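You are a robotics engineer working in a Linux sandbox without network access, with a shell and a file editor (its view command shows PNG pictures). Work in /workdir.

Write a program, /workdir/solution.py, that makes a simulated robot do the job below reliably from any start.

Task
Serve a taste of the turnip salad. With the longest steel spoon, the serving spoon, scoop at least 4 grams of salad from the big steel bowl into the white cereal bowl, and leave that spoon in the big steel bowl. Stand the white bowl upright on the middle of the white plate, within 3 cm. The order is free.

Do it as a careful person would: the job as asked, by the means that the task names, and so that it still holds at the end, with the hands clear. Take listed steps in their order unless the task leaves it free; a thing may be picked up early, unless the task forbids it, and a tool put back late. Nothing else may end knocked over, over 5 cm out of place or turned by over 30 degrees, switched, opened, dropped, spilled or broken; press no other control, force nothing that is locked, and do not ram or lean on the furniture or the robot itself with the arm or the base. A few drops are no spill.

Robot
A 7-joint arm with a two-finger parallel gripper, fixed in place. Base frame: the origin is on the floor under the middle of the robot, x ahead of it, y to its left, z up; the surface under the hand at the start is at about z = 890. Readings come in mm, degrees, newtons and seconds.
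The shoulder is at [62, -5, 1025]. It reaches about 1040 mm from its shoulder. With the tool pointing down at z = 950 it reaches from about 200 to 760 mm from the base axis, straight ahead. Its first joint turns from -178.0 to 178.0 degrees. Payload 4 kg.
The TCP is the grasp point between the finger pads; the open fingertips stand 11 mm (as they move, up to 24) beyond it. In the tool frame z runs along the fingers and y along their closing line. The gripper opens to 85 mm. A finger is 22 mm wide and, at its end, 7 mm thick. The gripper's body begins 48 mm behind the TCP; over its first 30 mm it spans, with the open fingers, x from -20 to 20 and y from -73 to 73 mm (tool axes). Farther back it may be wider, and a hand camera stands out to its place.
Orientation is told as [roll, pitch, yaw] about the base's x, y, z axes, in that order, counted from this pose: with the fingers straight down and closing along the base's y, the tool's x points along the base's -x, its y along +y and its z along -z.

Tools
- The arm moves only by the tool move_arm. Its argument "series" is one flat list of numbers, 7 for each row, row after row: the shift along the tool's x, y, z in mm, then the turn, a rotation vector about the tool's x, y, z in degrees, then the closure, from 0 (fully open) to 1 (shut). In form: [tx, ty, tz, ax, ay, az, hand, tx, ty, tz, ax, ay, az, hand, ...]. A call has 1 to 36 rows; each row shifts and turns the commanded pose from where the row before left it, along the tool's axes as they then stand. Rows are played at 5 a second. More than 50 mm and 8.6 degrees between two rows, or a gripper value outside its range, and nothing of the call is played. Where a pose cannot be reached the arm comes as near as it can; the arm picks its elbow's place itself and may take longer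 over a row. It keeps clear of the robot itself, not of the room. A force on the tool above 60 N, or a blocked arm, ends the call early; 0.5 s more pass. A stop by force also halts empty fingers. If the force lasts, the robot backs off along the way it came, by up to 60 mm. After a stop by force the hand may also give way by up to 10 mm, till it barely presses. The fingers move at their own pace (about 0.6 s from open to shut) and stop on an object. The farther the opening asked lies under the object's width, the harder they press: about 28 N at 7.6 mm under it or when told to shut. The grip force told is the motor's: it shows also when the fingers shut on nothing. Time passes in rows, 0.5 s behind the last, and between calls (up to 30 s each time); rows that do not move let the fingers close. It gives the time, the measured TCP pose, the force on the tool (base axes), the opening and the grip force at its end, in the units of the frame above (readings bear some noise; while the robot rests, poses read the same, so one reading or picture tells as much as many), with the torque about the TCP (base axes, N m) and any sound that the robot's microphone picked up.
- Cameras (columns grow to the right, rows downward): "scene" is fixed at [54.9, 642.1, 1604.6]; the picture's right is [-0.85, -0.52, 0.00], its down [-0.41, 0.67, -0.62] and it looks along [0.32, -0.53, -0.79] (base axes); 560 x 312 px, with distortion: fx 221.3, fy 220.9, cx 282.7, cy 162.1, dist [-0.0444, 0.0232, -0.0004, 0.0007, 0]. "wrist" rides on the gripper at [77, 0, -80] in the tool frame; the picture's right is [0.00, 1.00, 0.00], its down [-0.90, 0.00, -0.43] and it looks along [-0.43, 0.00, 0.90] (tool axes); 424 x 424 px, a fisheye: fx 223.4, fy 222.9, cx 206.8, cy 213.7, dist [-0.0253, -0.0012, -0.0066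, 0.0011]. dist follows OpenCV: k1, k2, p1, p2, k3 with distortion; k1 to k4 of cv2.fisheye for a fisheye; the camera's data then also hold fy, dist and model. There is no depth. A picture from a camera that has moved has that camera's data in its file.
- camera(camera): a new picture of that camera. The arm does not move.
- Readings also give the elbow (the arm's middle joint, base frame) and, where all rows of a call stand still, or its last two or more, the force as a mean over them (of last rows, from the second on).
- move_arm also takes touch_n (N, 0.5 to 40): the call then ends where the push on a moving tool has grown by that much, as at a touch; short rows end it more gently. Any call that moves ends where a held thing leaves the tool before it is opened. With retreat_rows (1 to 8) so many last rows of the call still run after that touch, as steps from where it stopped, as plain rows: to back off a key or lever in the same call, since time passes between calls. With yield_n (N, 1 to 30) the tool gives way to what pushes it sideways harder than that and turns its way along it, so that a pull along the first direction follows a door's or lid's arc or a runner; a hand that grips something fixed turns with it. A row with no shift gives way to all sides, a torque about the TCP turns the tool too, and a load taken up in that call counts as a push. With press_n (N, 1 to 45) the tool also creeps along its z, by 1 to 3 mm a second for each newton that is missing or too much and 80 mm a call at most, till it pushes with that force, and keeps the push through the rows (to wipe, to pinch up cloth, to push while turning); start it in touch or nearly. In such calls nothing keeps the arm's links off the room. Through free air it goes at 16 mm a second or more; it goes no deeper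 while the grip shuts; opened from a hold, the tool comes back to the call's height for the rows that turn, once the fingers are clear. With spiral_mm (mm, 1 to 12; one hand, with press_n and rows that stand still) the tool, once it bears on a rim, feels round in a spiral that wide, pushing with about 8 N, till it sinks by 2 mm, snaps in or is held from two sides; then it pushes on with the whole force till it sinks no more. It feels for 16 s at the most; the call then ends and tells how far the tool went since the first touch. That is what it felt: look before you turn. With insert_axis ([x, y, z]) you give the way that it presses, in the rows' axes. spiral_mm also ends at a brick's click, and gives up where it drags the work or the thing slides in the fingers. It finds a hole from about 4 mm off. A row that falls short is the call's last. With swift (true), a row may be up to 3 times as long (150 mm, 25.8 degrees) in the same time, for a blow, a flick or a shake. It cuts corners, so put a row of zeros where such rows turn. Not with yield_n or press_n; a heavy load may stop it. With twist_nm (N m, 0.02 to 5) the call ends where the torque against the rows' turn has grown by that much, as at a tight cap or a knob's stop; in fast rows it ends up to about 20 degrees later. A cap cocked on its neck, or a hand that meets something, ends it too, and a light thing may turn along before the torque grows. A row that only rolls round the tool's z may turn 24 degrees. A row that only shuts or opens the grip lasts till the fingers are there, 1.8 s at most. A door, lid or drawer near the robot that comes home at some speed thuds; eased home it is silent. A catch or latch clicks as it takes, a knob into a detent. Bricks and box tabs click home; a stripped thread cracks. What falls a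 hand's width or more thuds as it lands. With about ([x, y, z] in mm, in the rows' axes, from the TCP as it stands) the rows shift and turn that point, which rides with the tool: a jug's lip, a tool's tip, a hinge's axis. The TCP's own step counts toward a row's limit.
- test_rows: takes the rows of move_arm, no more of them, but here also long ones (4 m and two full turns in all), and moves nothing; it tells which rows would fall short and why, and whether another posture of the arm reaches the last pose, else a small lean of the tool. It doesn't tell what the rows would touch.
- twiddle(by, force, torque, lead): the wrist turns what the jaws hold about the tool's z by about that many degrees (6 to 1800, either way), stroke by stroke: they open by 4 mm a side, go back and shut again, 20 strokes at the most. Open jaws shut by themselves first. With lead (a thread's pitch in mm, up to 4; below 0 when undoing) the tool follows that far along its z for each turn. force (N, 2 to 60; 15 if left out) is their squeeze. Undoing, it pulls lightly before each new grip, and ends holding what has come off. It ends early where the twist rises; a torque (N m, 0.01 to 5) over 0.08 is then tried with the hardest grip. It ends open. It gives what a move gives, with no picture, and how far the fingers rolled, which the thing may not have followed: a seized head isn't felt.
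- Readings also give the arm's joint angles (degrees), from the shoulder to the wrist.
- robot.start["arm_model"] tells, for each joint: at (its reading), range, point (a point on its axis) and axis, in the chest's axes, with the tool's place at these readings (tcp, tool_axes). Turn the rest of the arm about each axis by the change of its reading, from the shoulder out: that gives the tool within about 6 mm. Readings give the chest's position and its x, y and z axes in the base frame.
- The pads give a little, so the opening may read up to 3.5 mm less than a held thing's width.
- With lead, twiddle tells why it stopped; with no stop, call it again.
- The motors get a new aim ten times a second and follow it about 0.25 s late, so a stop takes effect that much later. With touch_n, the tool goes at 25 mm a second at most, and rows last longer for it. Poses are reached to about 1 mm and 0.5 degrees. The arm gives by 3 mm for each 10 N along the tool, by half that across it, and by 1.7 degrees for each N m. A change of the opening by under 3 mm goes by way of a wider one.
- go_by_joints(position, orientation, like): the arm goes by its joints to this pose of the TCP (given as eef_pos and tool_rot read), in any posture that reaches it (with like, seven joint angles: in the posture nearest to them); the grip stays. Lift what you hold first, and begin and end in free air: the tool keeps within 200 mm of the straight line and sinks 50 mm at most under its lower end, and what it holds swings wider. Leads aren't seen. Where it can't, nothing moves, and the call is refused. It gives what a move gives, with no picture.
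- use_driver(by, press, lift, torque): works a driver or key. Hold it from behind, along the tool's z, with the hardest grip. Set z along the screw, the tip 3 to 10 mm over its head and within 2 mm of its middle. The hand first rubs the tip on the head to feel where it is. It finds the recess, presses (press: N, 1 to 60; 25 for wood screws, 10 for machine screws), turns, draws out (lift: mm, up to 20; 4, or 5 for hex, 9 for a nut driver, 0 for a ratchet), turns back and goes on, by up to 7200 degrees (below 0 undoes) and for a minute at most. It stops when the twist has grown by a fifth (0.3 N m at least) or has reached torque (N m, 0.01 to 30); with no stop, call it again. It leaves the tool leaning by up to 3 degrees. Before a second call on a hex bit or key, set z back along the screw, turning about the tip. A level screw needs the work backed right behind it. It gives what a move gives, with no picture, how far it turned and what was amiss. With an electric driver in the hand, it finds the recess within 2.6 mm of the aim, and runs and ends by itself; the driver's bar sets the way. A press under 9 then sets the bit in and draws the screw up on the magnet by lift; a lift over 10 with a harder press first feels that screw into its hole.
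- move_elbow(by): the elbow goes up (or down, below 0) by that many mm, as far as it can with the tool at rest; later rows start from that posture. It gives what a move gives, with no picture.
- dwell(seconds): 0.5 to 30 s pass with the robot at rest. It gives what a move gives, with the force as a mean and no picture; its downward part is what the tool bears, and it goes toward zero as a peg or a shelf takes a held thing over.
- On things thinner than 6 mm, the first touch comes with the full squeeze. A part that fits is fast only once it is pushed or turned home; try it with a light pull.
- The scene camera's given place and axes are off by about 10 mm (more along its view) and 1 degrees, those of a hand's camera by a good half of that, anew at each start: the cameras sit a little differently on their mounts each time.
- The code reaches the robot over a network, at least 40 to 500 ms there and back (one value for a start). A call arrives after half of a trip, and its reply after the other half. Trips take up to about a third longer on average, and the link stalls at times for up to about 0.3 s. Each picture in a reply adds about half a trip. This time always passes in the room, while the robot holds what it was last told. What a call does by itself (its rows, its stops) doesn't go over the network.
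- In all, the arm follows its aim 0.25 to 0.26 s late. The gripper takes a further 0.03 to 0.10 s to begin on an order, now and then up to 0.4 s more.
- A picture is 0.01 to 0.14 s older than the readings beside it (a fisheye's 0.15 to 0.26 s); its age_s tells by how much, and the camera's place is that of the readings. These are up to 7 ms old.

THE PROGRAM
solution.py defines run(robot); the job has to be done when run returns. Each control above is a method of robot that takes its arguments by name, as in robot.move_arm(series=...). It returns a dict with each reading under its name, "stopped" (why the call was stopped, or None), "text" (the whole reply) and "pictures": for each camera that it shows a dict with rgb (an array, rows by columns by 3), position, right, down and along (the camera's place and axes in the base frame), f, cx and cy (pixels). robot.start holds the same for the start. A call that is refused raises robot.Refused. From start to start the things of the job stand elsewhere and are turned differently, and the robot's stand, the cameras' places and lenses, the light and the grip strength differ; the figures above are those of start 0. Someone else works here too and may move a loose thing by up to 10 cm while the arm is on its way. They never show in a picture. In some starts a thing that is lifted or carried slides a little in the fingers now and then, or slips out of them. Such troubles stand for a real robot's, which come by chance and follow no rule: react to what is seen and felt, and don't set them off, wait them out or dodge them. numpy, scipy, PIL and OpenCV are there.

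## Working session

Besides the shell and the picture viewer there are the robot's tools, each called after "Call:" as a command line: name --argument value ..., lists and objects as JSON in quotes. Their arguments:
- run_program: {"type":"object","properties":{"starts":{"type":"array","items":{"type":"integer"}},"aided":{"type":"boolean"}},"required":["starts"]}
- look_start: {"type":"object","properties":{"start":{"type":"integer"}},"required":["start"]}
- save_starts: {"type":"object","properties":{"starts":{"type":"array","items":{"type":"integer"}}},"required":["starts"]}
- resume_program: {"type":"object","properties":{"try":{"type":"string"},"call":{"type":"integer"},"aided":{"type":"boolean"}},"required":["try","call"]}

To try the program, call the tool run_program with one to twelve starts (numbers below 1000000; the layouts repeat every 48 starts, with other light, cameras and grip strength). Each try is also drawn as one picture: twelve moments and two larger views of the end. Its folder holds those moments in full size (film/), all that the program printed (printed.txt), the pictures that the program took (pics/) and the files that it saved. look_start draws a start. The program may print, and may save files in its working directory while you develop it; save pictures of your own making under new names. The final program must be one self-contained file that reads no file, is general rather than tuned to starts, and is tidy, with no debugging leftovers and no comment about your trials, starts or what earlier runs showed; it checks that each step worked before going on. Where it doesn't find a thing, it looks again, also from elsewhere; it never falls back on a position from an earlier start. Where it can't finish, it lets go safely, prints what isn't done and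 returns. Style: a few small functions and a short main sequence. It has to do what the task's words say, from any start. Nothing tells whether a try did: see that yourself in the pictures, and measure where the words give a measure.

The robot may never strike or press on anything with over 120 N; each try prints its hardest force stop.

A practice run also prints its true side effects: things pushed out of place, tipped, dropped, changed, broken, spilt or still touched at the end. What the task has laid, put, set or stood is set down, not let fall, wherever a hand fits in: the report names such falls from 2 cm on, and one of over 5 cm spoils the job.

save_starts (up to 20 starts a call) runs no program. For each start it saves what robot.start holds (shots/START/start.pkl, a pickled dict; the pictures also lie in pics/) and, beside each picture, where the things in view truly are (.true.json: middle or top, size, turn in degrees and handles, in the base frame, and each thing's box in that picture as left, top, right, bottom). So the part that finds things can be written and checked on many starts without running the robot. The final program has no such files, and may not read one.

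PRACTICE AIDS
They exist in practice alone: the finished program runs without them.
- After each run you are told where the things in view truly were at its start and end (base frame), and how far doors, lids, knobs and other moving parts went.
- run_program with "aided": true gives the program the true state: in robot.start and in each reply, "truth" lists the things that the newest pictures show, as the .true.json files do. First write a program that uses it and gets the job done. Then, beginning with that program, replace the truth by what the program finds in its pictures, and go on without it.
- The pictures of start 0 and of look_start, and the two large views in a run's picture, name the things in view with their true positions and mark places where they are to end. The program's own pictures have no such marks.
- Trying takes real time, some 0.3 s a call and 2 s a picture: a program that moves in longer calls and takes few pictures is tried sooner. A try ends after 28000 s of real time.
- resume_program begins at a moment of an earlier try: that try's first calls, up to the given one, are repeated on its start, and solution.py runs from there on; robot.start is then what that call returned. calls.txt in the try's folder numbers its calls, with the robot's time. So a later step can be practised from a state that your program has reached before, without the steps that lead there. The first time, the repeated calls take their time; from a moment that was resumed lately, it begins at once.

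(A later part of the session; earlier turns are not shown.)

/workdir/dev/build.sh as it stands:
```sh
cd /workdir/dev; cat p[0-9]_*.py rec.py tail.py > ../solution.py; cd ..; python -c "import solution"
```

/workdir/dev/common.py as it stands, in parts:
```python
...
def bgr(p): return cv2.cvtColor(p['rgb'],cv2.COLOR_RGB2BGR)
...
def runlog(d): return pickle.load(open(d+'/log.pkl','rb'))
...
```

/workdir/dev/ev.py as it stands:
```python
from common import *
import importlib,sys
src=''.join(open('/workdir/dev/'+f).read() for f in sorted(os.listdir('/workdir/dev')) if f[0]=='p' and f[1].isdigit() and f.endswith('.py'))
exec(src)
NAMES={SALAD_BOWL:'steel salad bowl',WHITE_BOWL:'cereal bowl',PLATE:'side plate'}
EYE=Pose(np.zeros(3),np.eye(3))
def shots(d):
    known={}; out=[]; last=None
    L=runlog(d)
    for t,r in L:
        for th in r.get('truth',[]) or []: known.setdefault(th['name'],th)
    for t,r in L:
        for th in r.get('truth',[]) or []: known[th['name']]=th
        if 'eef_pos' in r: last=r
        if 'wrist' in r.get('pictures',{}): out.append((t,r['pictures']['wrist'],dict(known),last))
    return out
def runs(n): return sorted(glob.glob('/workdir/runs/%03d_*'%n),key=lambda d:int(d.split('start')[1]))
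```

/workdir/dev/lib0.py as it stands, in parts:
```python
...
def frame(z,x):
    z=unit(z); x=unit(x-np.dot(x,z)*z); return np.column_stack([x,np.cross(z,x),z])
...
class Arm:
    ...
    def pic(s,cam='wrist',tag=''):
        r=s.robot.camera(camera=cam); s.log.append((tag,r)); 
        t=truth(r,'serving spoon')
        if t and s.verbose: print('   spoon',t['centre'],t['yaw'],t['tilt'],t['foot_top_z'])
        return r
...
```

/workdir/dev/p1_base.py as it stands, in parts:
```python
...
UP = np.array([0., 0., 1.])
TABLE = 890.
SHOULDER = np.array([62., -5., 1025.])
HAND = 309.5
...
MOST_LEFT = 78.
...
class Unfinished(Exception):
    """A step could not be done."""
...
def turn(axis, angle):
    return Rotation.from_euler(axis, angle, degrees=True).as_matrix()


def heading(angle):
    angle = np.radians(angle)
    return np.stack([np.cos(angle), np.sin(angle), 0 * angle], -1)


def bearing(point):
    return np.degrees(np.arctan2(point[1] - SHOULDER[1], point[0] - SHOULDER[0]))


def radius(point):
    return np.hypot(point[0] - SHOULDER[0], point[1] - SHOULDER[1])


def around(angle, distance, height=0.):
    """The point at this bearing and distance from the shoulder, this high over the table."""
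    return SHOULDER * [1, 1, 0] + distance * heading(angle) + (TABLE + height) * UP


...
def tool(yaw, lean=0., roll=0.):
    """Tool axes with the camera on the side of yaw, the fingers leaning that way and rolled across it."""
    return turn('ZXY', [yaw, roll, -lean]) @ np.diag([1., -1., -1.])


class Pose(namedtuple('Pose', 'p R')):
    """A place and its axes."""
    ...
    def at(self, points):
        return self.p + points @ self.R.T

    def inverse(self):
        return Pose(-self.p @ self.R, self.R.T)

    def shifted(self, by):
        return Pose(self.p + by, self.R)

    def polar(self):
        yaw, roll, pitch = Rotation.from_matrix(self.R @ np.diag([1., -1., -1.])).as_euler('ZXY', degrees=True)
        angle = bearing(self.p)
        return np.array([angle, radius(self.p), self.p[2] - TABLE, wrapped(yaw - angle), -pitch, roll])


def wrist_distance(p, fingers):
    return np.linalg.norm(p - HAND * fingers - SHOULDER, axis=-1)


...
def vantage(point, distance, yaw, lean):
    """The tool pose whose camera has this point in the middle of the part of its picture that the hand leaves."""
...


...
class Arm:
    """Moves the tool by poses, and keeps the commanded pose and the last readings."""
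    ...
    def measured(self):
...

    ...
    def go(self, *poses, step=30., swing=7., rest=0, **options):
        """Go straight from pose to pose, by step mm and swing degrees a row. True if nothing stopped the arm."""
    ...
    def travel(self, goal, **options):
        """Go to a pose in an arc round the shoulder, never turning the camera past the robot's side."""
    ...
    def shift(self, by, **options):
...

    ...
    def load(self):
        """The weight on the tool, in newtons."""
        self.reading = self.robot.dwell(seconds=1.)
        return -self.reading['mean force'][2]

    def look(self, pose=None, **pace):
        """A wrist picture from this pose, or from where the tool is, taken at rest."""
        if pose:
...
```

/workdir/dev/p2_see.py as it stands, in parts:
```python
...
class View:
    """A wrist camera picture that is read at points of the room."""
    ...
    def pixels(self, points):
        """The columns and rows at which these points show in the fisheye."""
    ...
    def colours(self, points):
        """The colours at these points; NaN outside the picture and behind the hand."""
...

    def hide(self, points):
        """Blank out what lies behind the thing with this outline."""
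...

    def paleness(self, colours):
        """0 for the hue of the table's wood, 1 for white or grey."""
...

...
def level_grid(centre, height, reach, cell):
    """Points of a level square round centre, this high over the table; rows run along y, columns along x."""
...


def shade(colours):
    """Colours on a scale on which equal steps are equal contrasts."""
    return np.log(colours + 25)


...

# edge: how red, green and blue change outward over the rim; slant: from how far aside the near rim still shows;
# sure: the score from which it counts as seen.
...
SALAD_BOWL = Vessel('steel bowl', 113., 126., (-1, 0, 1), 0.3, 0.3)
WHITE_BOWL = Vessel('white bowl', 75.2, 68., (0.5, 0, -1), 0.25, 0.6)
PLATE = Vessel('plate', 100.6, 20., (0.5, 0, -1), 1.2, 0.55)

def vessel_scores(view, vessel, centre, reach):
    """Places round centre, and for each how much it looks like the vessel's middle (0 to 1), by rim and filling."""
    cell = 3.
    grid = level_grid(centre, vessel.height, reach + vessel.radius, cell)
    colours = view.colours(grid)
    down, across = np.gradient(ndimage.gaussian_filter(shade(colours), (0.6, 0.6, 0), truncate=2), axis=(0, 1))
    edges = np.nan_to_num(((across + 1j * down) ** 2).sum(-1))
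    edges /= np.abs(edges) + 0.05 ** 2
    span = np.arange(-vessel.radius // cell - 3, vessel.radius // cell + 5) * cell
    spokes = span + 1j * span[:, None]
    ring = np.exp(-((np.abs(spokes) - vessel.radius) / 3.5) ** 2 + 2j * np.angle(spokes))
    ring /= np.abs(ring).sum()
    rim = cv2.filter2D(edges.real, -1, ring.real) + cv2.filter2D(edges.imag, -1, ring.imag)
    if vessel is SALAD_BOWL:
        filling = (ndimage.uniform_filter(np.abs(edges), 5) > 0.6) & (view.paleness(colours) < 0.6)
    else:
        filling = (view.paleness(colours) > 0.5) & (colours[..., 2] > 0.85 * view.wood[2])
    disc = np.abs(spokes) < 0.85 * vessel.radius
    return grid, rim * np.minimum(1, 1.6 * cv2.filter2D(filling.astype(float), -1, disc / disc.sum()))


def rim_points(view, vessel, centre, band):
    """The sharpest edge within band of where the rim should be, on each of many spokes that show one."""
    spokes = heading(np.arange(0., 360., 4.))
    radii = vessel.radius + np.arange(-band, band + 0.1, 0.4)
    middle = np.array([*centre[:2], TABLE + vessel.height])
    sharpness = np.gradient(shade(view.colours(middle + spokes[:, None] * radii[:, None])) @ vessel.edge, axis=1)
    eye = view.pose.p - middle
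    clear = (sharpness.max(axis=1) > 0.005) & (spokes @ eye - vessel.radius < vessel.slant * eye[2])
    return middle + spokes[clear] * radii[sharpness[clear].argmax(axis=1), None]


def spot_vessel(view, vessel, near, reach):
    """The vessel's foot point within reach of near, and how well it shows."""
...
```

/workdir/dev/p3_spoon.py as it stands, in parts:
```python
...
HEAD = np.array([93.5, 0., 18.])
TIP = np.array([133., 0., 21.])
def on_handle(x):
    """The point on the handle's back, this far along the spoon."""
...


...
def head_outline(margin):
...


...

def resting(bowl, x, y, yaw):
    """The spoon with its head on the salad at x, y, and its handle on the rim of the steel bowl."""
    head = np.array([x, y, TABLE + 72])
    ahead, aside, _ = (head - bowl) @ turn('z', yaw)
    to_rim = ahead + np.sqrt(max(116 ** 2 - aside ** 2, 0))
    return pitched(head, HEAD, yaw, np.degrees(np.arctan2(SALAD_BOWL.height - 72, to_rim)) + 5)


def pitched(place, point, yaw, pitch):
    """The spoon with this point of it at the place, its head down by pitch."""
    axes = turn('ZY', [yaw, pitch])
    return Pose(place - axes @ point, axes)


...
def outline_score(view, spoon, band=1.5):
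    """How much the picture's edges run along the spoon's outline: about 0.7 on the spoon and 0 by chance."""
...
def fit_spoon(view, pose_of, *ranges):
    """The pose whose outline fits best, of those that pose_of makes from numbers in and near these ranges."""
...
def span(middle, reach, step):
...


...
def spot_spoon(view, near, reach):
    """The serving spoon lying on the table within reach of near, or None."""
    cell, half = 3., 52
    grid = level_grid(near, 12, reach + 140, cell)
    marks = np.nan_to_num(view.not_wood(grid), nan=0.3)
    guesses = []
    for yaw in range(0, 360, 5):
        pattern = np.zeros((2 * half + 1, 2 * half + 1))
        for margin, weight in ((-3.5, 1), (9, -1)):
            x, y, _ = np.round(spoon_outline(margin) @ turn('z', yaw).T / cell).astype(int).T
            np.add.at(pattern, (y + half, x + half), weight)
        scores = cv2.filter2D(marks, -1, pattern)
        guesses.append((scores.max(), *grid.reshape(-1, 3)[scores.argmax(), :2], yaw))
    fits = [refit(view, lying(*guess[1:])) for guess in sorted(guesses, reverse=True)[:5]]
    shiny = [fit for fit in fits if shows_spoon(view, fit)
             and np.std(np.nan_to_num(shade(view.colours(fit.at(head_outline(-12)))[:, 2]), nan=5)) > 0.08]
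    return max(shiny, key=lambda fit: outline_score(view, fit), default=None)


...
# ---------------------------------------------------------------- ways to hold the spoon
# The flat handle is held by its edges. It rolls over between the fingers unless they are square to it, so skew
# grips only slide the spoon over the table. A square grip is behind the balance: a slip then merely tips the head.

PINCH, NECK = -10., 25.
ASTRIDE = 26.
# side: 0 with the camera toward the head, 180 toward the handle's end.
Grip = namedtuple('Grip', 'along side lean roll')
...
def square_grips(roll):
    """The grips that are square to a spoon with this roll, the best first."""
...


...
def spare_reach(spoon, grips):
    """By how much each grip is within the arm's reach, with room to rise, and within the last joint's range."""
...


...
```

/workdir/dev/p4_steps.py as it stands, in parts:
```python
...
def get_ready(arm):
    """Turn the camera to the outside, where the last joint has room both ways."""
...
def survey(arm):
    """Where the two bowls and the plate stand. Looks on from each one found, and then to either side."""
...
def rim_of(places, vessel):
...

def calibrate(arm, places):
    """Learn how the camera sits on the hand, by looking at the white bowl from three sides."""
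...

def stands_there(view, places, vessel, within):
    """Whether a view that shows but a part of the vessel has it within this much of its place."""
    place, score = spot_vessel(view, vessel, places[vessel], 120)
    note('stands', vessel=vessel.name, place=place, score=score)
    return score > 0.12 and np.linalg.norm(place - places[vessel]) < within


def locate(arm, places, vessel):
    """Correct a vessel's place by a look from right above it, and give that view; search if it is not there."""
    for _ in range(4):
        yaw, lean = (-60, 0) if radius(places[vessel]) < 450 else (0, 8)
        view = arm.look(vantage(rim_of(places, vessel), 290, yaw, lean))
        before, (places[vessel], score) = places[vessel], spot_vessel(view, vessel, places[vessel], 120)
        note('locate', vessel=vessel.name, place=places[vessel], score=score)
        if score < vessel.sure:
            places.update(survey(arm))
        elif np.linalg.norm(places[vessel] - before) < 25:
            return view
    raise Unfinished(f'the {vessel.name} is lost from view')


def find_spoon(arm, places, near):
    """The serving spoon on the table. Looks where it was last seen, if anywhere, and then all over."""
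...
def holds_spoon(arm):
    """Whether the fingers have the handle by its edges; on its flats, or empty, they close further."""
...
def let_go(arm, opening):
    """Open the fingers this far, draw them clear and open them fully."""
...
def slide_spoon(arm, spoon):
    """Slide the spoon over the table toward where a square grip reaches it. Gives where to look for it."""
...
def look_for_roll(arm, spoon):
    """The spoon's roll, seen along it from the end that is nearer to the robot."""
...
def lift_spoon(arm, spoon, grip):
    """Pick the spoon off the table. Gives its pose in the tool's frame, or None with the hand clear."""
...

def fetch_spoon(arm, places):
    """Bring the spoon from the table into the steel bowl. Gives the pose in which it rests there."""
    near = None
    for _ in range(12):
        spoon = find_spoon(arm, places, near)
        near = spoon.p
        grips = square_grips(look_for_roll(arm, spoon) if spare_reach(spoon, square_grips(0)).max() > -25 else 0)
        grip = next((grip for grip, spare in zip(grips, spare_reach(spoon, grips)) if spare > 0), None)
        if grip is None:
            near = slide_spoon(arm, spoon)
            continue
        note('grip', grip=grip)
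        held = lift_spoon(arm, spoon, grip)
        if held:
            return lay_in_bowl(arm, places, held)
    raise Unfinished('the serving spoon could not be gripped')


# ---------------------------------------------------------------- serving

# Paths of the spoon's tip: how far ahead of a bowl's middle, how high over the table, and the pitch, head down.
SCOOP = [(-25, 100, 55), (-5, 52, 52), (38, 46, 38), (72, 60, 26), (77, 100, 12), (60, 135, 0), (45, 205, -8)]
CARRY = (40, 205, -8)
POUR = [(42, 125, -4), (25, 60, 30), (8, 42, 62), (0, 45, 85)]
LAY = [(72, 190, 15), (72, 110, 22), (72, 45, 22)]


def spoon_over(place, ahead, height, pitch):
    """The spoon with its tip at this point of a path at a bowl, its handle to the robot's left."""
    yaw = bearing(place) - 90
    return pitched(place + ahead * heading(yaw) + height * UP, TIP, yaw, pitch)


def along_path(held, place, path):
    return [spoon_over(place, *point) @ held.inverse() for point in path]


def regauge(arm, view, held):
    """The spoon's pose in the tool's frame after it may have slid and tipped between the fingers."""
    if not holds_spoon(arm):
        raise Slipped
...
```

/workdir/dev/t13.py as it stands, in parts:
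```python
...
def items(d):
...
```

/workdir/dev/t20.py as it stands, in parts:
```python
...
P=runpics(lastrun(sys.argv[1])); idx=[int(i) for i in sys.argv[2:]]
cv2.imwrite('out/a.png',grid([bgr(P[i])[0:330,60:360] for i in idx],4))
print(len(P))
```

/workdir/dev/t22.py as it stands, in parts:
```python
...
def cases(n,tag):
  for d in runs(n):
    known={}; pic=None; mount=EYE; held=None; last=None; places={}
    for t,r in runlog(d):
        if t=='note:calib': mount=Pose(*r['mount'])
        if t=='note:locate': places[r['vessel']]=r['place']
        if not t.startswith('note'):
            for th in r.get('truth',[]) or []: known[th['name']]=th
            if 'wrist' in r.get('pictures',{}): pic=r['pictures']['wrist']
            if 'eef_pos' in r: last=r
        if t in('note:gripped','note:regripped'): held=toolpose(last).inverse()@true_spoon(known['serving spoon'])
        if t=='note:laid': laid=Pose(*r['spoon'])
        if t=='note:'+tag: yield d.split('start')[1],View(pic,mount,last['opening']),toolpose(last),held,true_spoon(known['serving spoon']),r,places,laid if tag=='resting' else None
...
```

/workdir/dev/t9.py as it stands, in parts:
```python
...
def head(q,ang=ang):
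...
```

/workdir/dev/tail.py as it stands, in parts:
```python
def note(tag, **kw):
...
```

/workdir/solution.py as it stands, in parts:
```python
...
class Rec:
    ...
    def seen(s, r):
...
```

```bash
cd /workdir/dev; cp p4_steps.py old_p4_013.txt; cp p3_spoon.py old_p3_013.txt; python - <<'E'
s=open('p3_spoon.py').read()
a=s.index('def resting('); b=s.index('def pitched(')
s=s[:a]+'''def resting(bowl, yaw, ahead, aside, height):
    """The spoon with its head on the salad, this far off the steel bowl's middle, and its handle on the rim."""
    to_rim = ahead + np.sqrt(max(116 ** 2 - aside ** 2, 0))
    pitch = np.degrees(np.arctan2(SALAD_BOWL.height - height, to_rim)) + 4.3
    return pitched(bowl + turn('z', yaw) @ [ahead, aside, height], HEAD, yaw, pitch)


'''+s[b:]
s=s.replace('''# The flat handle is held by its edges. It rolls over between the fingers unless they are square to it, so skew
# grips only slide the spoon over the table. A square grip is behind the balance: a slip then merely tips the head.

PINCH, NECK = -10., 25.
''','''# The flat handle is held by its edges. It rolls over between the fingers unless they are square to it, so skew
# grips only slide the spoon over the table. Off the table only the fingertips get at it, and take it where it is
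# wide; for scooping it is gripped anew, deep in the fingers and near the head.

PINCH, SCOOPING, NECK = -10., 15., 25.
''')
open('p3_spoon.py','w').write(s)

s=open('p4_steps.py').read()
a=s.index('def fetch_spoon(')
s=s[:a]+'''def fetch_spoon(arm, places):
    """Find the spoon on the table and pick it up. Gives its pose in the tool's frame."""
    near = None
    for _ in range(12):
        spoon = find_spoon(arm, places, near)
        near = spoon.p
        grips = square_grips(look_for_roll(arm, spoon) if spare_reach(spoon, square_grips(0)).max() > -25 else 0)
        grip = next((grip for grip, spare in zip(grips, spare_reach(spoon, grips)) if spare > 0), None)
        if grip is None:
            near = slide_spoon(arm, spoon)
            continue
        note('grip', grip=grip)
        held = lift_spoon(arm, spoon, grip)
        if held:
            return held
    raise Unfinished('the serving spoon could not be gripped')


# ---------------------------------------------------------------- serving

# Paths of the spoon's tip: how far ahead of a bowl's middle, how high over the table, and the pitch, head down.
CARRY = (42, 205, -8)
SCOOP = [(-45, 100, 50), (-10, 55, 46), (20, 36, 41), (48, 32, 36), (60, 60, 26), (65, 95, 14), (58, 135, 0), CARRY]
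POUR = [(42, 125, -4), (25, 60, 30), (8, 42, 62), (0, 45, 85)]
LAY = [(72, 190, 15), (72, 110, 22), (72, 45, 22)]
ENOUGH = 2000


def spoon_heading(place):
    """Which way the spoon points at a bowl: to the robot's right, turned inward where the wrist would go too far left."""
    room = radius(place) * np.sin(np.radians(MOST_LEFT + 5 - bearing(place)))
    return min(bearing(place) - 90, MOST_LEFT - 175 + np.degrees(np.arcsin(np.clip(room / 270, 0, 1))))


def along_path(held, place, path):
    """The tool poses that lead the spoon's tip along a path at the bowl that stands at this place."""
    yaw = spoon_heading(place)
    return [pitched(place + ahead * heading(yaw) + height * UP, TIP, yaw, pitch) @ held.inverse()
            for ahead, height, pitch in path]


def regauge(arm, view, held):
    """The spoon's pose in the tool's frame after its head may have tipped down between the fingers."""
    if arm.opening < 1.5:
        raise Slipped

    def tipped(aside, tip):
        return arm.measured @ Pose(np.array([0, aside, 0]), turn('y', tip * held.R[1, 1])) @ held

    spoon = fit_spoon(view, tipped, [0], span(18, 24, 2))
    score = outline_score(view, spoon)
    note('regauge', spoon=spoon, score=score, was=tipped(0, 0))
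    spoon = spoon if score > 0.25 else tipped(0, 0)
    view.hide(spoon.at(head_outline(5)))
    return arm.measured.inverse() @ spoon


def lay_in_bowl(arm, places, held):
    """Lay the spoon into the steel bowl, its head on the salad and its handle on the rim."""
    for _ in range(5):
        yaw = -90 if held.R[0, 0] > 0 else 90
        view = arm.look(vantage(rim_of(places, SALAD_BOWL), 265, yaw, 15), step=20, swing=5)
        held = regauge(arm, view, held)
        if stands_there(view, places, SALAD_BOWL, 20):
            above, low, under = along_path(held, places[SALAD_BOWL], LAY)
            arm.go(above, step=20, swing=5)
            if arm.go(low, step=5, touch_n=3):
                arm.go(under, step=2.5, touch_n=2.5)
                note('laid', spoon=arm.measured @ held, tip=(arm.measured @ held).at(TIP)[2] - TABLE)
                return let_go(arm, 36)
            arm.go(above)
    raise Unfinished('the spoon could not be laid into the steel bowl')


def spoon_in_bowl(arm, places):
    """The pose of the spoon if it rests in the steel bowl, else None."""
    for _ in range(2):
        bowl, yaw = places[SALAD_BOWL], spoon_heading(places[SALAD_BOWL])
        view = arm.look(vantage(resting(bowl, yaw, 25, 0, 70).p, 240, yaw - bearing(bowl), 5))
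        if stands_there(view, places, SALAD_BOWL, 10):
            break
        locate(arm, places, SALAD_BOWL)
    spoon = fit_spoon(view, partial(resting, bowl), span(yaw, 16, 2), span(10, 42, 6), span(0, 30, 5), [60, 70])
    note('resting', spoon=spoon, score=outline_score(view, spoon))
    return spoon if outline_score(view, spoon) > 0.35 else None


def take_from_bowl(arm, spoon):
    """Grip the resting spoon deep in the fingers. Gives its pose in the tool's frame."""
    deep = spoon @ Pose(on_handle(SCOOPING), tool(0, 30))
    arm.go(deep.shifted(-55 * deep.R[:, 2]))
    arm.grip(40)
    arm.go(deep, step=5, touch_n=4)
    arm.grip(0)
    note('regripped')
    if not holds_spoon(arm):
        raise Slipped
    return arm.measured.inverse() @ spoon


def scoop(arm, places, held):
    """Push the head under the salad and raise it level. Gives the spoon's pose in the tool's frame."""
    entry, *path = along_path(held, places[SALAD_BOWL], SCOOP)
    arm.go(entry, step=15, swing=5)
    arm.go(*path, step=8, swing=3, rest=3)
    held = regauge(arm, arm.look(), held)
    arm.go(*along_path(held, places[SALAD_BOWL], [CARRY]), step=8, swing=3)
    return held


def pour(arm, places, held):
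    """Carry the spoonful to the white bowl and tip it in. Gives the spoon's pose in the tool's frame."""
    for _ in range(4):
        for point in (CARRY, POUR[0]):
            view = arm.look(*along_path(held, places[WHITE_BOWL], [point]), step=18, swing=4)
            held = regauge(arm, view, held)
            if not stands_there(view, places, WHITE_BOWL, 12):
                break
        else:
            *down, up = along_path(held, places[WHITE_BOWL], POUR + [CARRY])
            arm.go(*down, step=12, swing=5, rest=4)
            note('poured')
            arm.go(*down[-2::-1], up, step=20, swing=7)
            break
    return held


def salad_area(view, bowl):
    """How many square millimetres the salad covers in the white bowl."""
    grid = level_grid(bowl, bowl[2] - TABLE + 12, 50, 1.)
    area = np.sum((np.linalg.norm(grid - bowl, axis=-1) < 50) & (view.paleness(view.colours(grid)) < 0.35))
    note('area', area=area)
    return area


def serve(arm, places):
    """Scoop salad into the white bowl until there is enough, and leave the spoon in the steel bowl."""
    spoon, served = None, False
    locate(arm, places, SALAD_BOWL)
    for _ in range(9):
        try:
            if spoon:
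                held = pour(arm, places, scoop(arm, places, take_from_bowl(arm, spoon)))
            else:
                held = fetch_spoon(arm, places)
            lay_in_bowl(arm, places, held)
        except Slipped:
            note('SLIPPED')
            let_go(arm, 36)
        if spoon:
            view = locate(arm, places, WHITE_BOWL)
            served = salad_area(view, places[WHITE_BOWL]) > ENOUGH
        spoon = spoon_in_bowl(arm, places)
        if spoon and served:
            return
    raise Unfinished('the spoon is not in the steel bowl' if served else 'the white bowl holds too little salad')


# ---------------------------------------------------------------- the white bowl

def rim_grip(place, yaw):
    """The tool pose that pinches the wall of the white bowl standing here, on the left of yaw."""
    axes = tool(bearing(place) + yaw, 0, -19)
    return Pose(place + 73 * heading(bearing(place) + yaw + 90) + WHITE_BOWL.height * UP + 10 * axes[:, 2], axes)


def grip_yaw(place):
    """Far places are reached with the fingers on the bowl's near side."""
    return np.interp(radius(place), [400, 600], [0, 80])


def lift_bowl(arm, places):
    """Pinch the white bowl's wall and raise it a little. False if the bowl is not there or does not come along."""
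    pinch = rim_grip(places[WHITE_BOWL], grip_yaw(places[WHITE_BOWL]))
    arm.grip(42)
    arm.travel(pinch.shifted(-100 * pinch.R[:, 2]))
    for pose, pace in ((pinch.shifted(-48 * pinch.R[:, 2]), {}), (pinch, {'step': 5, 'touch_n': 6})):
        if not (arm.go(pose, **pace) and stands_there(arm.look(), dict(places), WHITE_BOWL, 8)):
            return False
    arm.grip(0)
    arm.shift(38 * UP, step=6)
    note('bowl up')
    return arm.opening > 3


def set_down(arm, depth, tare):
    """Lower what is held until it touches, and on until the hand no longer bears it."""
    arm.shift(-depth * UP, step=3, touch_n=3)
    for _ in range(8):
        load = arm.load() - tare
        note('down', load=load, z=arm.measured.p[2])
        if load < 0.6:
            break
        arm.shift(-1.2 * UP)


def carry_to_plate(arm, places, tare):
    """Carry the white bowl low over the table and set it on the plate; if that is not seen, set it back."""
    home = arm.pose
    for _ in range(3):
        arm.travel(rim_grip(places[PLATE], grip_yaw(places[PLATE])).shifted(38 * UP), step=12, swing=3)
        if arm.opening < 3:
            return
        if stands_there(arm.look(), places, PLATE, 8):
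            places[WHITE_BOWL] = places[PLATE]
            break
    else:
        arm.travel(home, step=12, swing=3)
    set_down(arm, 42, tare)


def stand_on_plate(arm, places):
    """Stand the white bowl on the middle of the plate."""
    for _ in range(6):
        locate(arm, places, PLATE)
        locate(arm, places, WHITE_BOWL)
        note('off', off=np.linalg.norm(places[WHITE_BOWL] - places[PLATE]))
        if np.linalg.norm(places[WHITE_BOWL] - places[PLATE]) < 15:
            return
        tare = arm.load()
        if lift_bowl(arm, places):
            carry_to_plate(arm, places, tare)
        let_go(arm, 42)
    raise Unfinished('the white bowl is not on the middle of the plate')


def run(robot):
    arm = Arm(robot)
    get_ready(arm)
    places = survey(arm)
    note('survey', places={v.name: p for v, p in places.items()})
    calibrate(arm, places)
    for step in (serve, stand_on_plate):
        try:
            step(arm, places)
        except Unfinished as trouble:
            print('Not done:', trouble)
'''
open('p4_steps.py','w').write(s)
E
cat > t24.py <<'E'
from ev import *
ims=[]
for d in runs(13):
    mount=EYE
    for t,r in runlog(d):
        if t=='note:calib': mount=Pose(*r['mount'])
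    t,pic,known,last=shots(d)[-1]; v=View(pic,mount,85)
    out=d[-8:]
    for ves in (PLATE,WHITE_BOWL,WHITE_BOWL._replace(height=74.)):
        th=np.array(known[NAMES.get(ves,'cereal bowl')]['centre']); p,s=spot_vessel(v,ves,th,120); out+=' %s %s %.2f'%(ves.name,np.round((p-th)[:2]).tolist(),s)
    print(out,known['cereal bowl']['foot_top_z'],np.subtract(known['cereal bowl']['centre'],known['side plate']['centre']))
    ims.append(bgr(pic)[20:300,60:360])
cv2.imwrite('out/a.png',grid(ims,3))
E
python t24.py
```

```text
3_start1 plate [1.0, 1.0] 0.86 white bowl [3.0, 1.0] 0.69 white bowl [1.0, 1.0] 0.69 [896.0, 964.0] [ 2.  5. 30.]
3_start2 plate [1.0, 1.0] 0.84 white bowl [3.0, 1.0] 0.71 white bowl [2.0, 1.0] 0.68 [896.0, 964.0] [ 2.  3. 30.]
_start11 plate [1.0, 0.0] 0.79 white bowl [3.0, 0.0] 0.66 white bowl [1.0, 0.0] 0.66 [896.0, 964.0] [12.  1. 30.]
_start25 plate [0.0, 1.0] 0.82 white bowl [3.0, 1.0] 0.79 white bowl [1.0, 1.0] 0.74 [896.0, 964.0] [ 2.  3. 30.]
_start37 plate [0.0, 0.0] 0.82 white bowl [3.0, 1.0] 0.70 white bowl [1.0, 1.0] 0.70 [896.0, 964.0] [ 2.  3. 30.]
_start57 plate [0.0, 0.0] 0.83 white bowl [2.0, 1.0] 0.73 white bowl [1.0, 1.0] 0.72 [896.0, 964.0] [ 3.  4. 30.]
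```

View /workdir/dev/out/a.png

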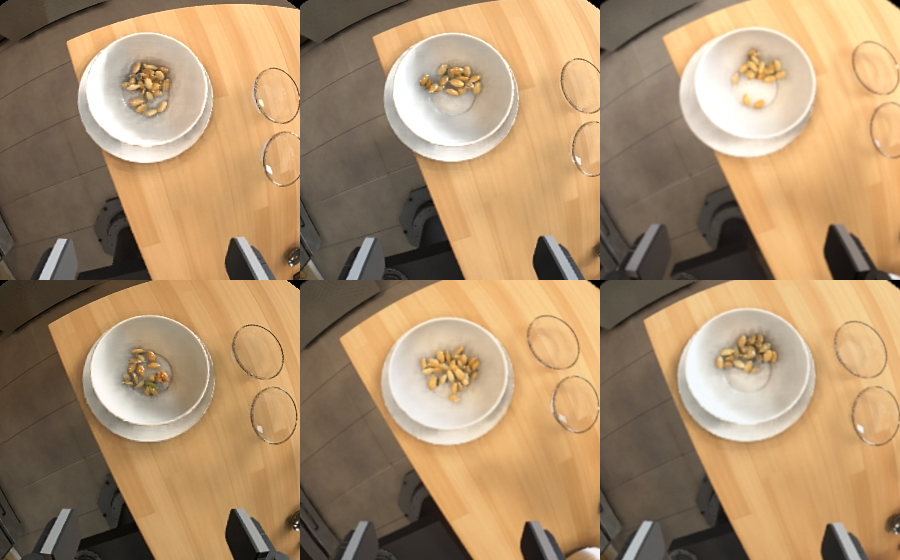

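```bash
cd /workdir/dev; python - <<'E'
s=open('p4_steps.py').read()
a=s.index('def stands_there('); b=s.index('def locate(')
s=s[:a]+'''def stands_there(view, places, vessel, within):
    """Whether a view of a part of the vessel has it within this much of its place. If elsewhere, notes the place."""
    place, score = spot_vessel(view, vessel, places[vessel], 120)
    note('stands', vessel=vessel.name, place=place, score=score)
    if np.linalg.norm(place - places[vessel]) < within:
        return score > 0.1
    if score > 0.2:
        places[vessel] = place
    return False


'''+s[b:]
s=s.replace('dict(places)','places')
open('p4_steps.py','w').write(s)
E
cat > t25.py <<'E'
from ev import *
print('bias',[round(float(r['mean force'][2]),2) for d in runs(13) for t,r in runlog(d) if 'mean force' in r and r['opening']>30 and 'load' in t])
b=np.array([r['mean force'][2] for d in runs(13) for t,r in runlog(d) if 'mean force' in r and r['opening']>30]); print(len(b),b.mean(),b.std())
out=[];worst=[]
for s in range(48):
    d,t=load(s); th=[x for x in t['scene']]; names={x['name']:x for c in t.values() for x in c}
    g=lambda n: np.array([*names[n]['centre'][:2],TABLE])
    try: W,P,S=g('cereal bowl'),g('side plate'),g('steel salad bowl')
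    except KeyError as e: print(s,'missing',e); continue
    a,b=rim_grip(W,grip_yaw(W)),rim_grip(P,grip_yaw(P)); held=a.inverse().at(W)
    pts=np.array([Pose(around(an,di,h),tool(an+y,l,r)).at(held) for an,di,h,y,l,r in np.linspace(a.polar(),b.polar(),30)])
    best=min((np.linalg.norm(pts[:,:2]-x['centre'][:2],axis=1).min()-max(x['size'][:2])/2,x['name'][:9]) for x in th if x['name'] not in('cereal bowl','side plate') and x['size'][2]>28)
    out.append((round(best[0]),s,best[1]))
    for lean in (30,45):
        held=Pose(on_handle(SCOOPING),tool(0,lean)).inverse()
        ps=along_path(held,W,[CARRY]+POUR)+along_path(held,S,SCOOP+LAY); wr=np.array([p.at(-HAND*UP) for p in ps]); dist=np.linalg.norm(wr-SHOULDER,axis=1)
        worst.append((s,lean,dist.max(),dist.min(),max(bearing(w) for w in wr),min(radius(w) for w in wr),wrist_distance(b.p+38*UP,b.R[:,2])))
print(sorted(out)[:8]); w=np.array(worst)
for l in (30,45): print(l,w[w[:,1]==l][:,2:].max(0).round(),w[w[:,1]==l][:,2:].min(0).round())
for d in runs(13):
    L=runlog(d); o=[]
    for t,r in L:
        if t=='note:calib': mount=Pose(*r['mount'])
        if not t.startswith('note') and 'wrist' in r.get('pictures',{}): pic=r['pictures']['wrist']
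        if t=='note:locate' and r['vessel']=='steel bowl': B=r['place']
        if t=='note:resting' or t=='note:locate' and r['vessel']=='steel bowl':
            v=View(pic,mount,85); yaw=spoon_heading(B)
            sp=fit_spoon(v,partial(resting,B),span(yaw,16,2),span(10,42,6),span(0,30,5),[60,70]); p,sc=spot_vessel(v,SALAD_BOWL,B,120)
            o.append('%s %.2f (%.0f %.2f)'%(t[5:8],outline_score(v,sp),np.linalg.norm(p-B),sc))
    print(d[-8:],o)
E
time python t25.py
```

```text
bias [-0.41, 0.16, -0.08, -0.06, -0.03, 0.06]
229 -0.015283842794759821 0.21900037437126127
[(58, 22, 'small gla'), (66, 40, 'small gla'), (74, 47, 'small gla'), (75, 12, 'small gla'), (87, 5, 'small gla'), (88, 28, 'small gla'), (89, 45, 'small gla'), (92, 31, 'small gla')]
30 [667. 463.  83. 365. 600.] [497. 341. -21. 240. 401.]
45 [673. 471.  88. 375. 600.] [498. 373. -16. 256. 401.]
3_start1 ['loc 0.23 (0 0.85)', 'res 0.65 (1 0.55)', 'res 0.65 (1 0.58)', 'res 0.57 (1 0.57)']
3_start2 ['loc 0.19 (0 0.80)', 'res 0.60 (1 0.54)', 'res 0.61 (2 0.57)']
_start11 ['loc 0.25 (0 0.77)', 'res 0.55 (2 0.54)', 'res 0.57 (1 0.58)']
_start25 ['loc 0.25 (1 0.73)', 'res 0.51 (12 0.59)', 'res 0.58 (12 0.62)']
_start37 ['loc 0.21 (0 0.82)', 'res 0.46 (3 0.59)', 'res 0.52 (2 0.59)']
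_start57 ['loc 0.24 (0 0.82)', 'res 0.58 (1 0.54)', 'res 0.61 (1 0.56)', 'res 0.65 (1 0.55)']
real	0m38.866s
user	0m38.653s
sys	0m0.248s
```

```bash
cd /workdir/dev; cat > moved.py <<'E'
from ev import *
import sys
for d in runs(int(sys.argv[1])):
    first={}; prev={}; out=''
    for t,r in runlog(d):
        if t.startswith('note'): continue
        for th in r.get('truth',[]) or []:
            if th['name'] in('serving spoon','small glass prep bowl') or 'centre' not in th: continue
            c=np.array(th['centre']); n=th['name']
            if n in prev and np.linalg.norm(c-prev[n])>4 and not(n=='cereal bowl' and 'plate' in t): out+=' [%.0fs %s %s %s]'%(r['time_s'],t.split('/')[1][:12] if '/' in t else t,n[:9],np.round(c-prev[n]).astype(int).tolist()); prev[n]=c
            prev.setdefault(n,c)
    if out: print(d[-8:],out)
E
python moved.py 13; python lg.py /workdir/runs/013_start25 stands locate laid | cut -c1-130 | head -12
```

```text
30s p6 locate vessel=white bowl place=[289, 275, 890] score=0.72 op 85.3  true [288, 276]
56s p10 locate vessel=steel bowl place=[356, 24, 890] score=0.73 op 85.3  true [368, 28]
   90s STOP e/fetch_spoon/slide_spoon/pinch_spoon/go stopped in row 15: the force on the tool changed b [] [768, 511, 914]
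   127s STOP ve/fetch_spoon/lift_spoon/pinch_spoon/go stopped in row 15: the force on the tool changed b [] [768, 481, 916]
149s p22 stands vessel=steel bowl place=[368, 26, 890] score=0.69 op 11.5  true [368, 28]
   160s STOP serve/fetch_spoon/lay_in_bowl/go stopped in row 19: the force on the tool changed b [] [350, 75, 1018]
160s p22 laid spoon=(350 85 991|-85 22 -0) tip=70.23 op 11.5  true [350, 75, 993] y-85 t24
203s p24 stands vessel=white bowl place=[288, 278, 890] score=0.42 op 11.7  true [288, 276]
206s p25 stands vessel=white bowl place=[289, 277, 890] score=0.46 op 11.7  true [288, 276]
224s p26 stands vessel=steel bowl place=[368, 30, 890] score=0.67 op 11.3  true [368, 28]
   234s STOP serve/lay_in_bowl/go stopped in row 14: the force on the tool changed b [] [346, 105, 1024]
234s p26 laid spoon=(350 82 1000|-84 22 0) tip=79.39 op 10.5  true [347, 92, 1005] y-85 t16
```

```bash
cd /workdir/dev; cat > t26.py <<'E'
from ev import *
ims=[];E=[]
for n in (10,11,12,13):
  for d in runs(n):
    known={}; mount=EYE
    for t,r in runlog(d):
        if t=='note:calib': mount=Pose(*r['mount'])
        if not t.startswith('note'):
            for th in r.get('truth',[]) or []: known[th['name']]=th
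            if 'wrist' in r.get('pictures',{}): pic=r['pictures']['wrist']
        if t=='note:locate' and r['vessel']=='steel bowl':
            v=View(pic,mount,85); T=np.array([*known['steel salad bowl']['centre'][:2],TABLE])
            g,sc=vessel_scores(v,SALAD_BOWL,T+[7,5,0],120); c=g.reshape(-1,3)[sc.argmax()]; p,s=spot_vessel(v,SALAD_BOWL,T+[7,5,0],120)
            E.append((d.split('start')[1],round(np.linalg.norm((c-T)[:2])),round(np.linalg.norm(p-T))))
            if np.linalg.norm(p-T)>5 and len(ims)<2:
                im=cv2.resize(bgr(pic),None,fx=2.5,fy=2.5,interpolation=cv2.INTER_CUBIC)
                for pts,col in((rim_points(v,SALAD_BOWL,c,7),(0,0,255)),(T+126*UP+113*heading(np.arange(0,360,6.)),(0,255,0))):
                    for q in v.pixels(pts).T: cv2.circle(im,(int(q[0]*2.5+1),int(q[1]*2.5+1)),2,col,-1)
                ims.append(im[0:620,200:850])
print(E); cv2.imwrite('out/a.png',grid(ims,2))
E
python t26.py
```

```text
[('1', 2, 0), ('2', 2, 1), ('11', 1, 2), ('25', 10, 12), ('37', 1, 1), ('57', 1, 2)]
```

View /workdir/dev/out/a.png

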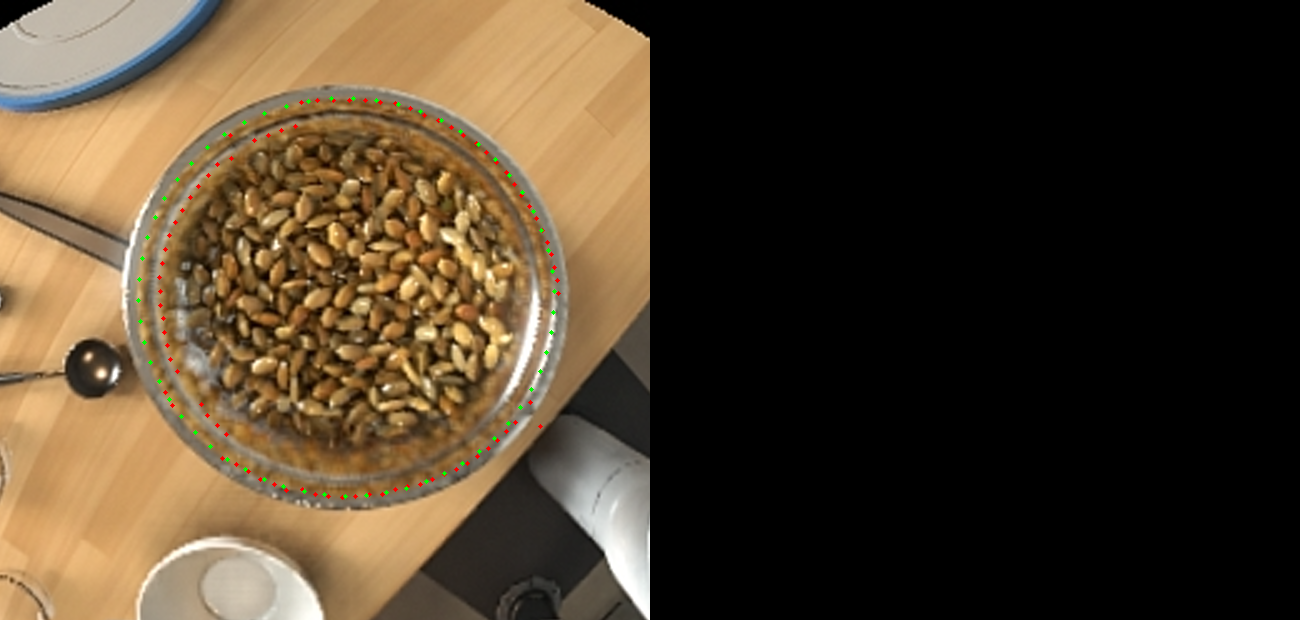

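```bash
cd /workdir/dev; cat > t27.py <<'E'
from ev import *
import collections
R=collections.defaultdict(list)
V={'in':SALAD_BOWL,'out':SALAD_BOWL._replace(radius=121.5,edge=(0.5,0,-1)),'out2':SALAD_BOWL._replace(radius=121.5,edge=(1,0,-1),height=125.)}
for n in (10,13):
  for d in runs(n):
    known={}; mount=None
    L=runlog(d)
    for t,r in L:
        if t=='note:calib': mount=Pose(*r['mount'])
    if mount is None: continue
    for t,pic,known,last in shots(d):
        if 'steel salad bowl' not in known: continue
        T=np.array([*known['steel salad bowl']['centre'][:2],TABLE]); off=np.linalg.norm((np.array(pic['position'])-T)[:2])
        kind='survey' if 'survey' in t else 'lay' if 'lay_in' in t else 'rest' if 'spoon_in' in t else 'locate' if 'locate' in t else None
        if not kind or off>(130 if kind=='survey' else 170) or kind=='locate' and off>70: continue
        v=View(pic,mount,last['opening'])
        for k,ves in V.items():
            SALAD_BOWL=ves
            p,s=spot_vessel(v,ves,T+[7,5,0],120); R[kind,k].append((np.linalg.norm(p-T),s,np.median(np.linalg.norm((rim_points(v,ves,T,5)-T)[:,:2],axis=1))))
for k,v in sorted(R.items()):
    v=np.array(v); print(k,len(v),'err mean %.1f max %s'%(v[:,0].mean(),np.sort(v[:,0])[-3:].round()),'score min %.2f mean %.2f'%(v[:,1].min(),v[:,1].mean()),'r %.1f'%np.median(v[:,2]))
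E
time python t27.py
```

```text
('lay', 'in') 14 err mean 3.0 max [5. 5. 7.] score min 0.67 mean 0.73 r 110.8
('lay', 'out') 14 err mean 114.8 max [227. 230. 252.] score min 0.23 mean 0.29 r 121.3
('lay', 'out2') 14 err mean 82.4 max [223. 227. 252.] score min 0.23 mean 0.29 r 121.7
('locate', 'in') 6 err mean 2.9 max [ 2.  2. 12.] score min 0.73 mean 0.80 r 112.2
('locate', 'out') 6 err mean 234.3 max [235. 239. 240.] score min 0.17 mean 0.20 r 121.4
('locate', 'out2') 6 err mean 234.1 max [235. 235. 244.] score min 0.17 mean 0.20 r 121.9
('rest', 'in') 14 err mean 1.6 max [2. 2. 2.] score min 0.54 mean 0.57 r 112.4
('rest', 'out') 14 err mean 235.2 max [235. 242. 242.] score min 0.11 mean 0.15 r 121.7
('rest', 'out2') 14 err mean 235.2 max [235. 242. 242.] score min 0.12 mean 0.15 r 121.7
('survey', 'in') 5 err mean 2.6 max [2. 4. 4.] score min 0.53 mean 0.62 r 112.8
('survey', 'out') 5 err mean 238.5 max [236. 242. 255.] score min 0.12 mean 0.15 r 122.1
('survey', 'out2') 5 err mean 242.1 max [240. 242. 264.] score min 0.12 mean 0.15 r 121.7
real	0m3.394s
user	0m3.331s
sys	0m0.196s
```

```bash
cd /workdir/dev; python - <<'E'
s=open('p2_see.py').read()
s=s.replace('''    rim = cv2.filter2D(edges.real, -1, ring.real) + cv2.filter2D(edges.imag, -1, ring.imag)
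''','''    rim = match(edges.real, ring.real) + match(edges.imag, ring.imag)
''').replace("cv2.filter2D(filling.astype(float), -1, disc / disc.sum())","match(filling.astype(float), disc / disc.sum())")
s=s.replace('''def shade(colours):''','''def match(field, pattern):
    """How well the pattern fits the field, for every place of its middle."""
    return cv2.filter2D(field, -1, pattern, borderType=cv2.BORDER_CONSTANT)


def shade(colours):''')
open('p2_see.py','w').write(s)
s=open('p3_spoon.py').read()
s=s.replace("cv2.filter2D(marks, -1, pattern)","match(marks - 0.3, pattern)")
open('p3_spoon.py','w').write(s)
s=open('t27.py').read().replace('SALAD_BOWL=ves','ev.SALAD_BOWL=ves').replace('import collections','import collections,ev')
open('t27.py','w').write(s)
E
python t27.py
```

```text
('lay', 'in') 14 err mean 3.0 max [5. 5. 7.] score min 0.67 mean 0.73 r 110.8
('lay', 'out') 14 err mean 1.1 max [2. 2. 2.] score min 0.63 mean 0.74 r 121.3
('lay', 'out2') 14 err mean 1.0 max [1. 1. 2.] score min 0.64 mean 0.75 r 121.7
('locate', 'in') 6 err mean 2.9 max [ 2.  2. 12.] score min 0.73 mean 0.80 r 112.2
('locate', 'out') 6 err mean 0.9 max [1. 1. 1.] score min 0.75 mean 0.78 r 121.4
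('locate', 'out2') 6 err mean 0.8 max [1. 1. 1.] score min 0.75 mean 0.79 r 121.9
('rest', 'in') 14 err mean 1.6 max [2. 2. 2.] score min 0.54 mean 0.57 r 112.4
('rest', 'out') 14 err mean 0.9 max [1. 1. 2.] score min 0.50 mean 0.53 r 121.7
('rest', 'out2') 14 err mean 1.0 max [1. 1. 2.] score min 0.51 mean 0.54 r 121.7
('survey', 'in') 5 err mean 2.6 max [2. 4. 4.] score min 0.53 mean 0.62 r 112.8
('survey', 'out') 5 err mean 1.0 max [1. 1. 2.] score min 0.56 mean 0.61 r 122.1
('survey', 'out2') 5 err mean 0.9 max [1. 1. 2.] score min 0.56 mean 0.62 r 121.7
```

```bash
cd /workdir/dev; python - <<'E'
s=open('p2_see.py').read()
a=s.index('# edge: how'); b=s.index('def vessel_scores')
s=s[:a]+'''# slant: from how far aside the near rim still shows against the table; sure: the score from which it counts as seen.
Vessel = namedtuple('Vessel', 'name radius height slant sure')
SALAD_BOWL = Vessel('steel bowl', 121.7, 126., 0.3, 0.3)
WHITE_BOWL = Vessel('white bowl', 75.2, 68., 0.25, 0.6)
PLATE = Vessel('plate', 100.6, 20., 1.2, 0.55)


'''+s[b:]
s=s.replace('''    sharpness = np.gradient(shade(view.colours(middle + spokes[:, None] * radii[:, None])) @ vessel.edge, axis=1)
''','''    warmth = shade(view.colours(middle + spokes[:, None] * radii[:, None])) @ [0.5, 0, -1]
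    sharpness = np.gradient(warmth, axis=1)
''')
open('p2_see.py','w').write(s)
s=open('p4_steps.py').read()
s=s.replace("def set_down(arm, depth, tare):","def set_down(arm):").replace("arm.shift(-depth * UP, step=3, touch_n=3)","arm.shift((TABLE + 20 - arm.pose.p[2]) * UP, step=3, touch_n=3)")
s=s.replace("arm.load() - tare","arm.load()").replace("def carry_to_plate(arm, places, tare):","def carry_to_plate(arm, places):").replace("set_down(arm, 42, tare)","set_down(arm)")
s=s.replace("        tare = arm.load()\n","").replace("carry_to_plate(arm, places, tare)","carry_to_plate(arm, places)").replace("38 * UP","BOWL_LIFT * UP")
s=s.replace('''the white bowl

def rim_grip''','''the white bowl

BOWL_LIFT = 45.


def rim_grip''')
a=s.index('def run(robot)')
s=s[:a]+'''def run(robot):
    arm = Arm(robot)
    try:
        get_ready(arm)
        places = survey(arm)
        note('survey', places={v.name: p for v, p in places.items()})
        calibrate(arm, places)
    except (Unfinished, robot.Refused) as trouble:
        print(f'Nothing is done: {trouble}.')
        return
    for job, step in (('Serving the salad', serve), ('Standing the white bowl on the plate', stand_on_plate)):
        try:
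            step(arm, places)
        except (Unfinished, robot.Refused) as trouble:
            print(f'{job} is not done: {trouble}.')
            if 1.5 < arm.opening < 20:
                set_down(arm)
            let_go(arm, 42)
'''
open('p4_steps.py','w').write(s)
E
cat > t28.py <<'E'
from ev import *
G=[];B=[]
for n in (10,13):
  for d in runs(n):
    best=(0,0)
    for t,pic,known,last in shots(d):
        if 'survey' not in t or 'steel salad bowl' not in known: continue
        v=View(pic,EYE,85); p,s=spot_vessel(v,SALAD_BOWL,v.pose.p,420); e=np.linalg.norm(p[:2]-known['steel salad bowl']['centre'][:2])
        if e>25: B.append(round(s,2))
        best=max(best,(round(s,2),round(e)))
    G.append(best)
print([tuple(map(float,g)) for g in G],np.sort(B)[-5:])
E
python t28.py; sh build.sh; python -c "import ast;ast.parse(open('/workdir/solution.py').read())"; python -m pyflakes ../solution.py 2>&1 | head
```

```text
[(0.0, 0.0), (0.0, 0.0), (0.0, 0.0), (0.0, 0.0), (0.0, 0.0), (0.0, 0.0), (0.0, 0.0), (0.0, 0.0), (0.0, 0.0), (0.0, 0.0), (0.0, 0.0), (0.0, 0.0), (0.5, 2.0), (0.55, 7.0), (0.64, 10.0), (0.46, 2.0), (0.58, 6.0), (0.58, 4.0)] [0.09 0.1  0.1  0.11 0.12]
python3.13: No module named pyflakes
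```

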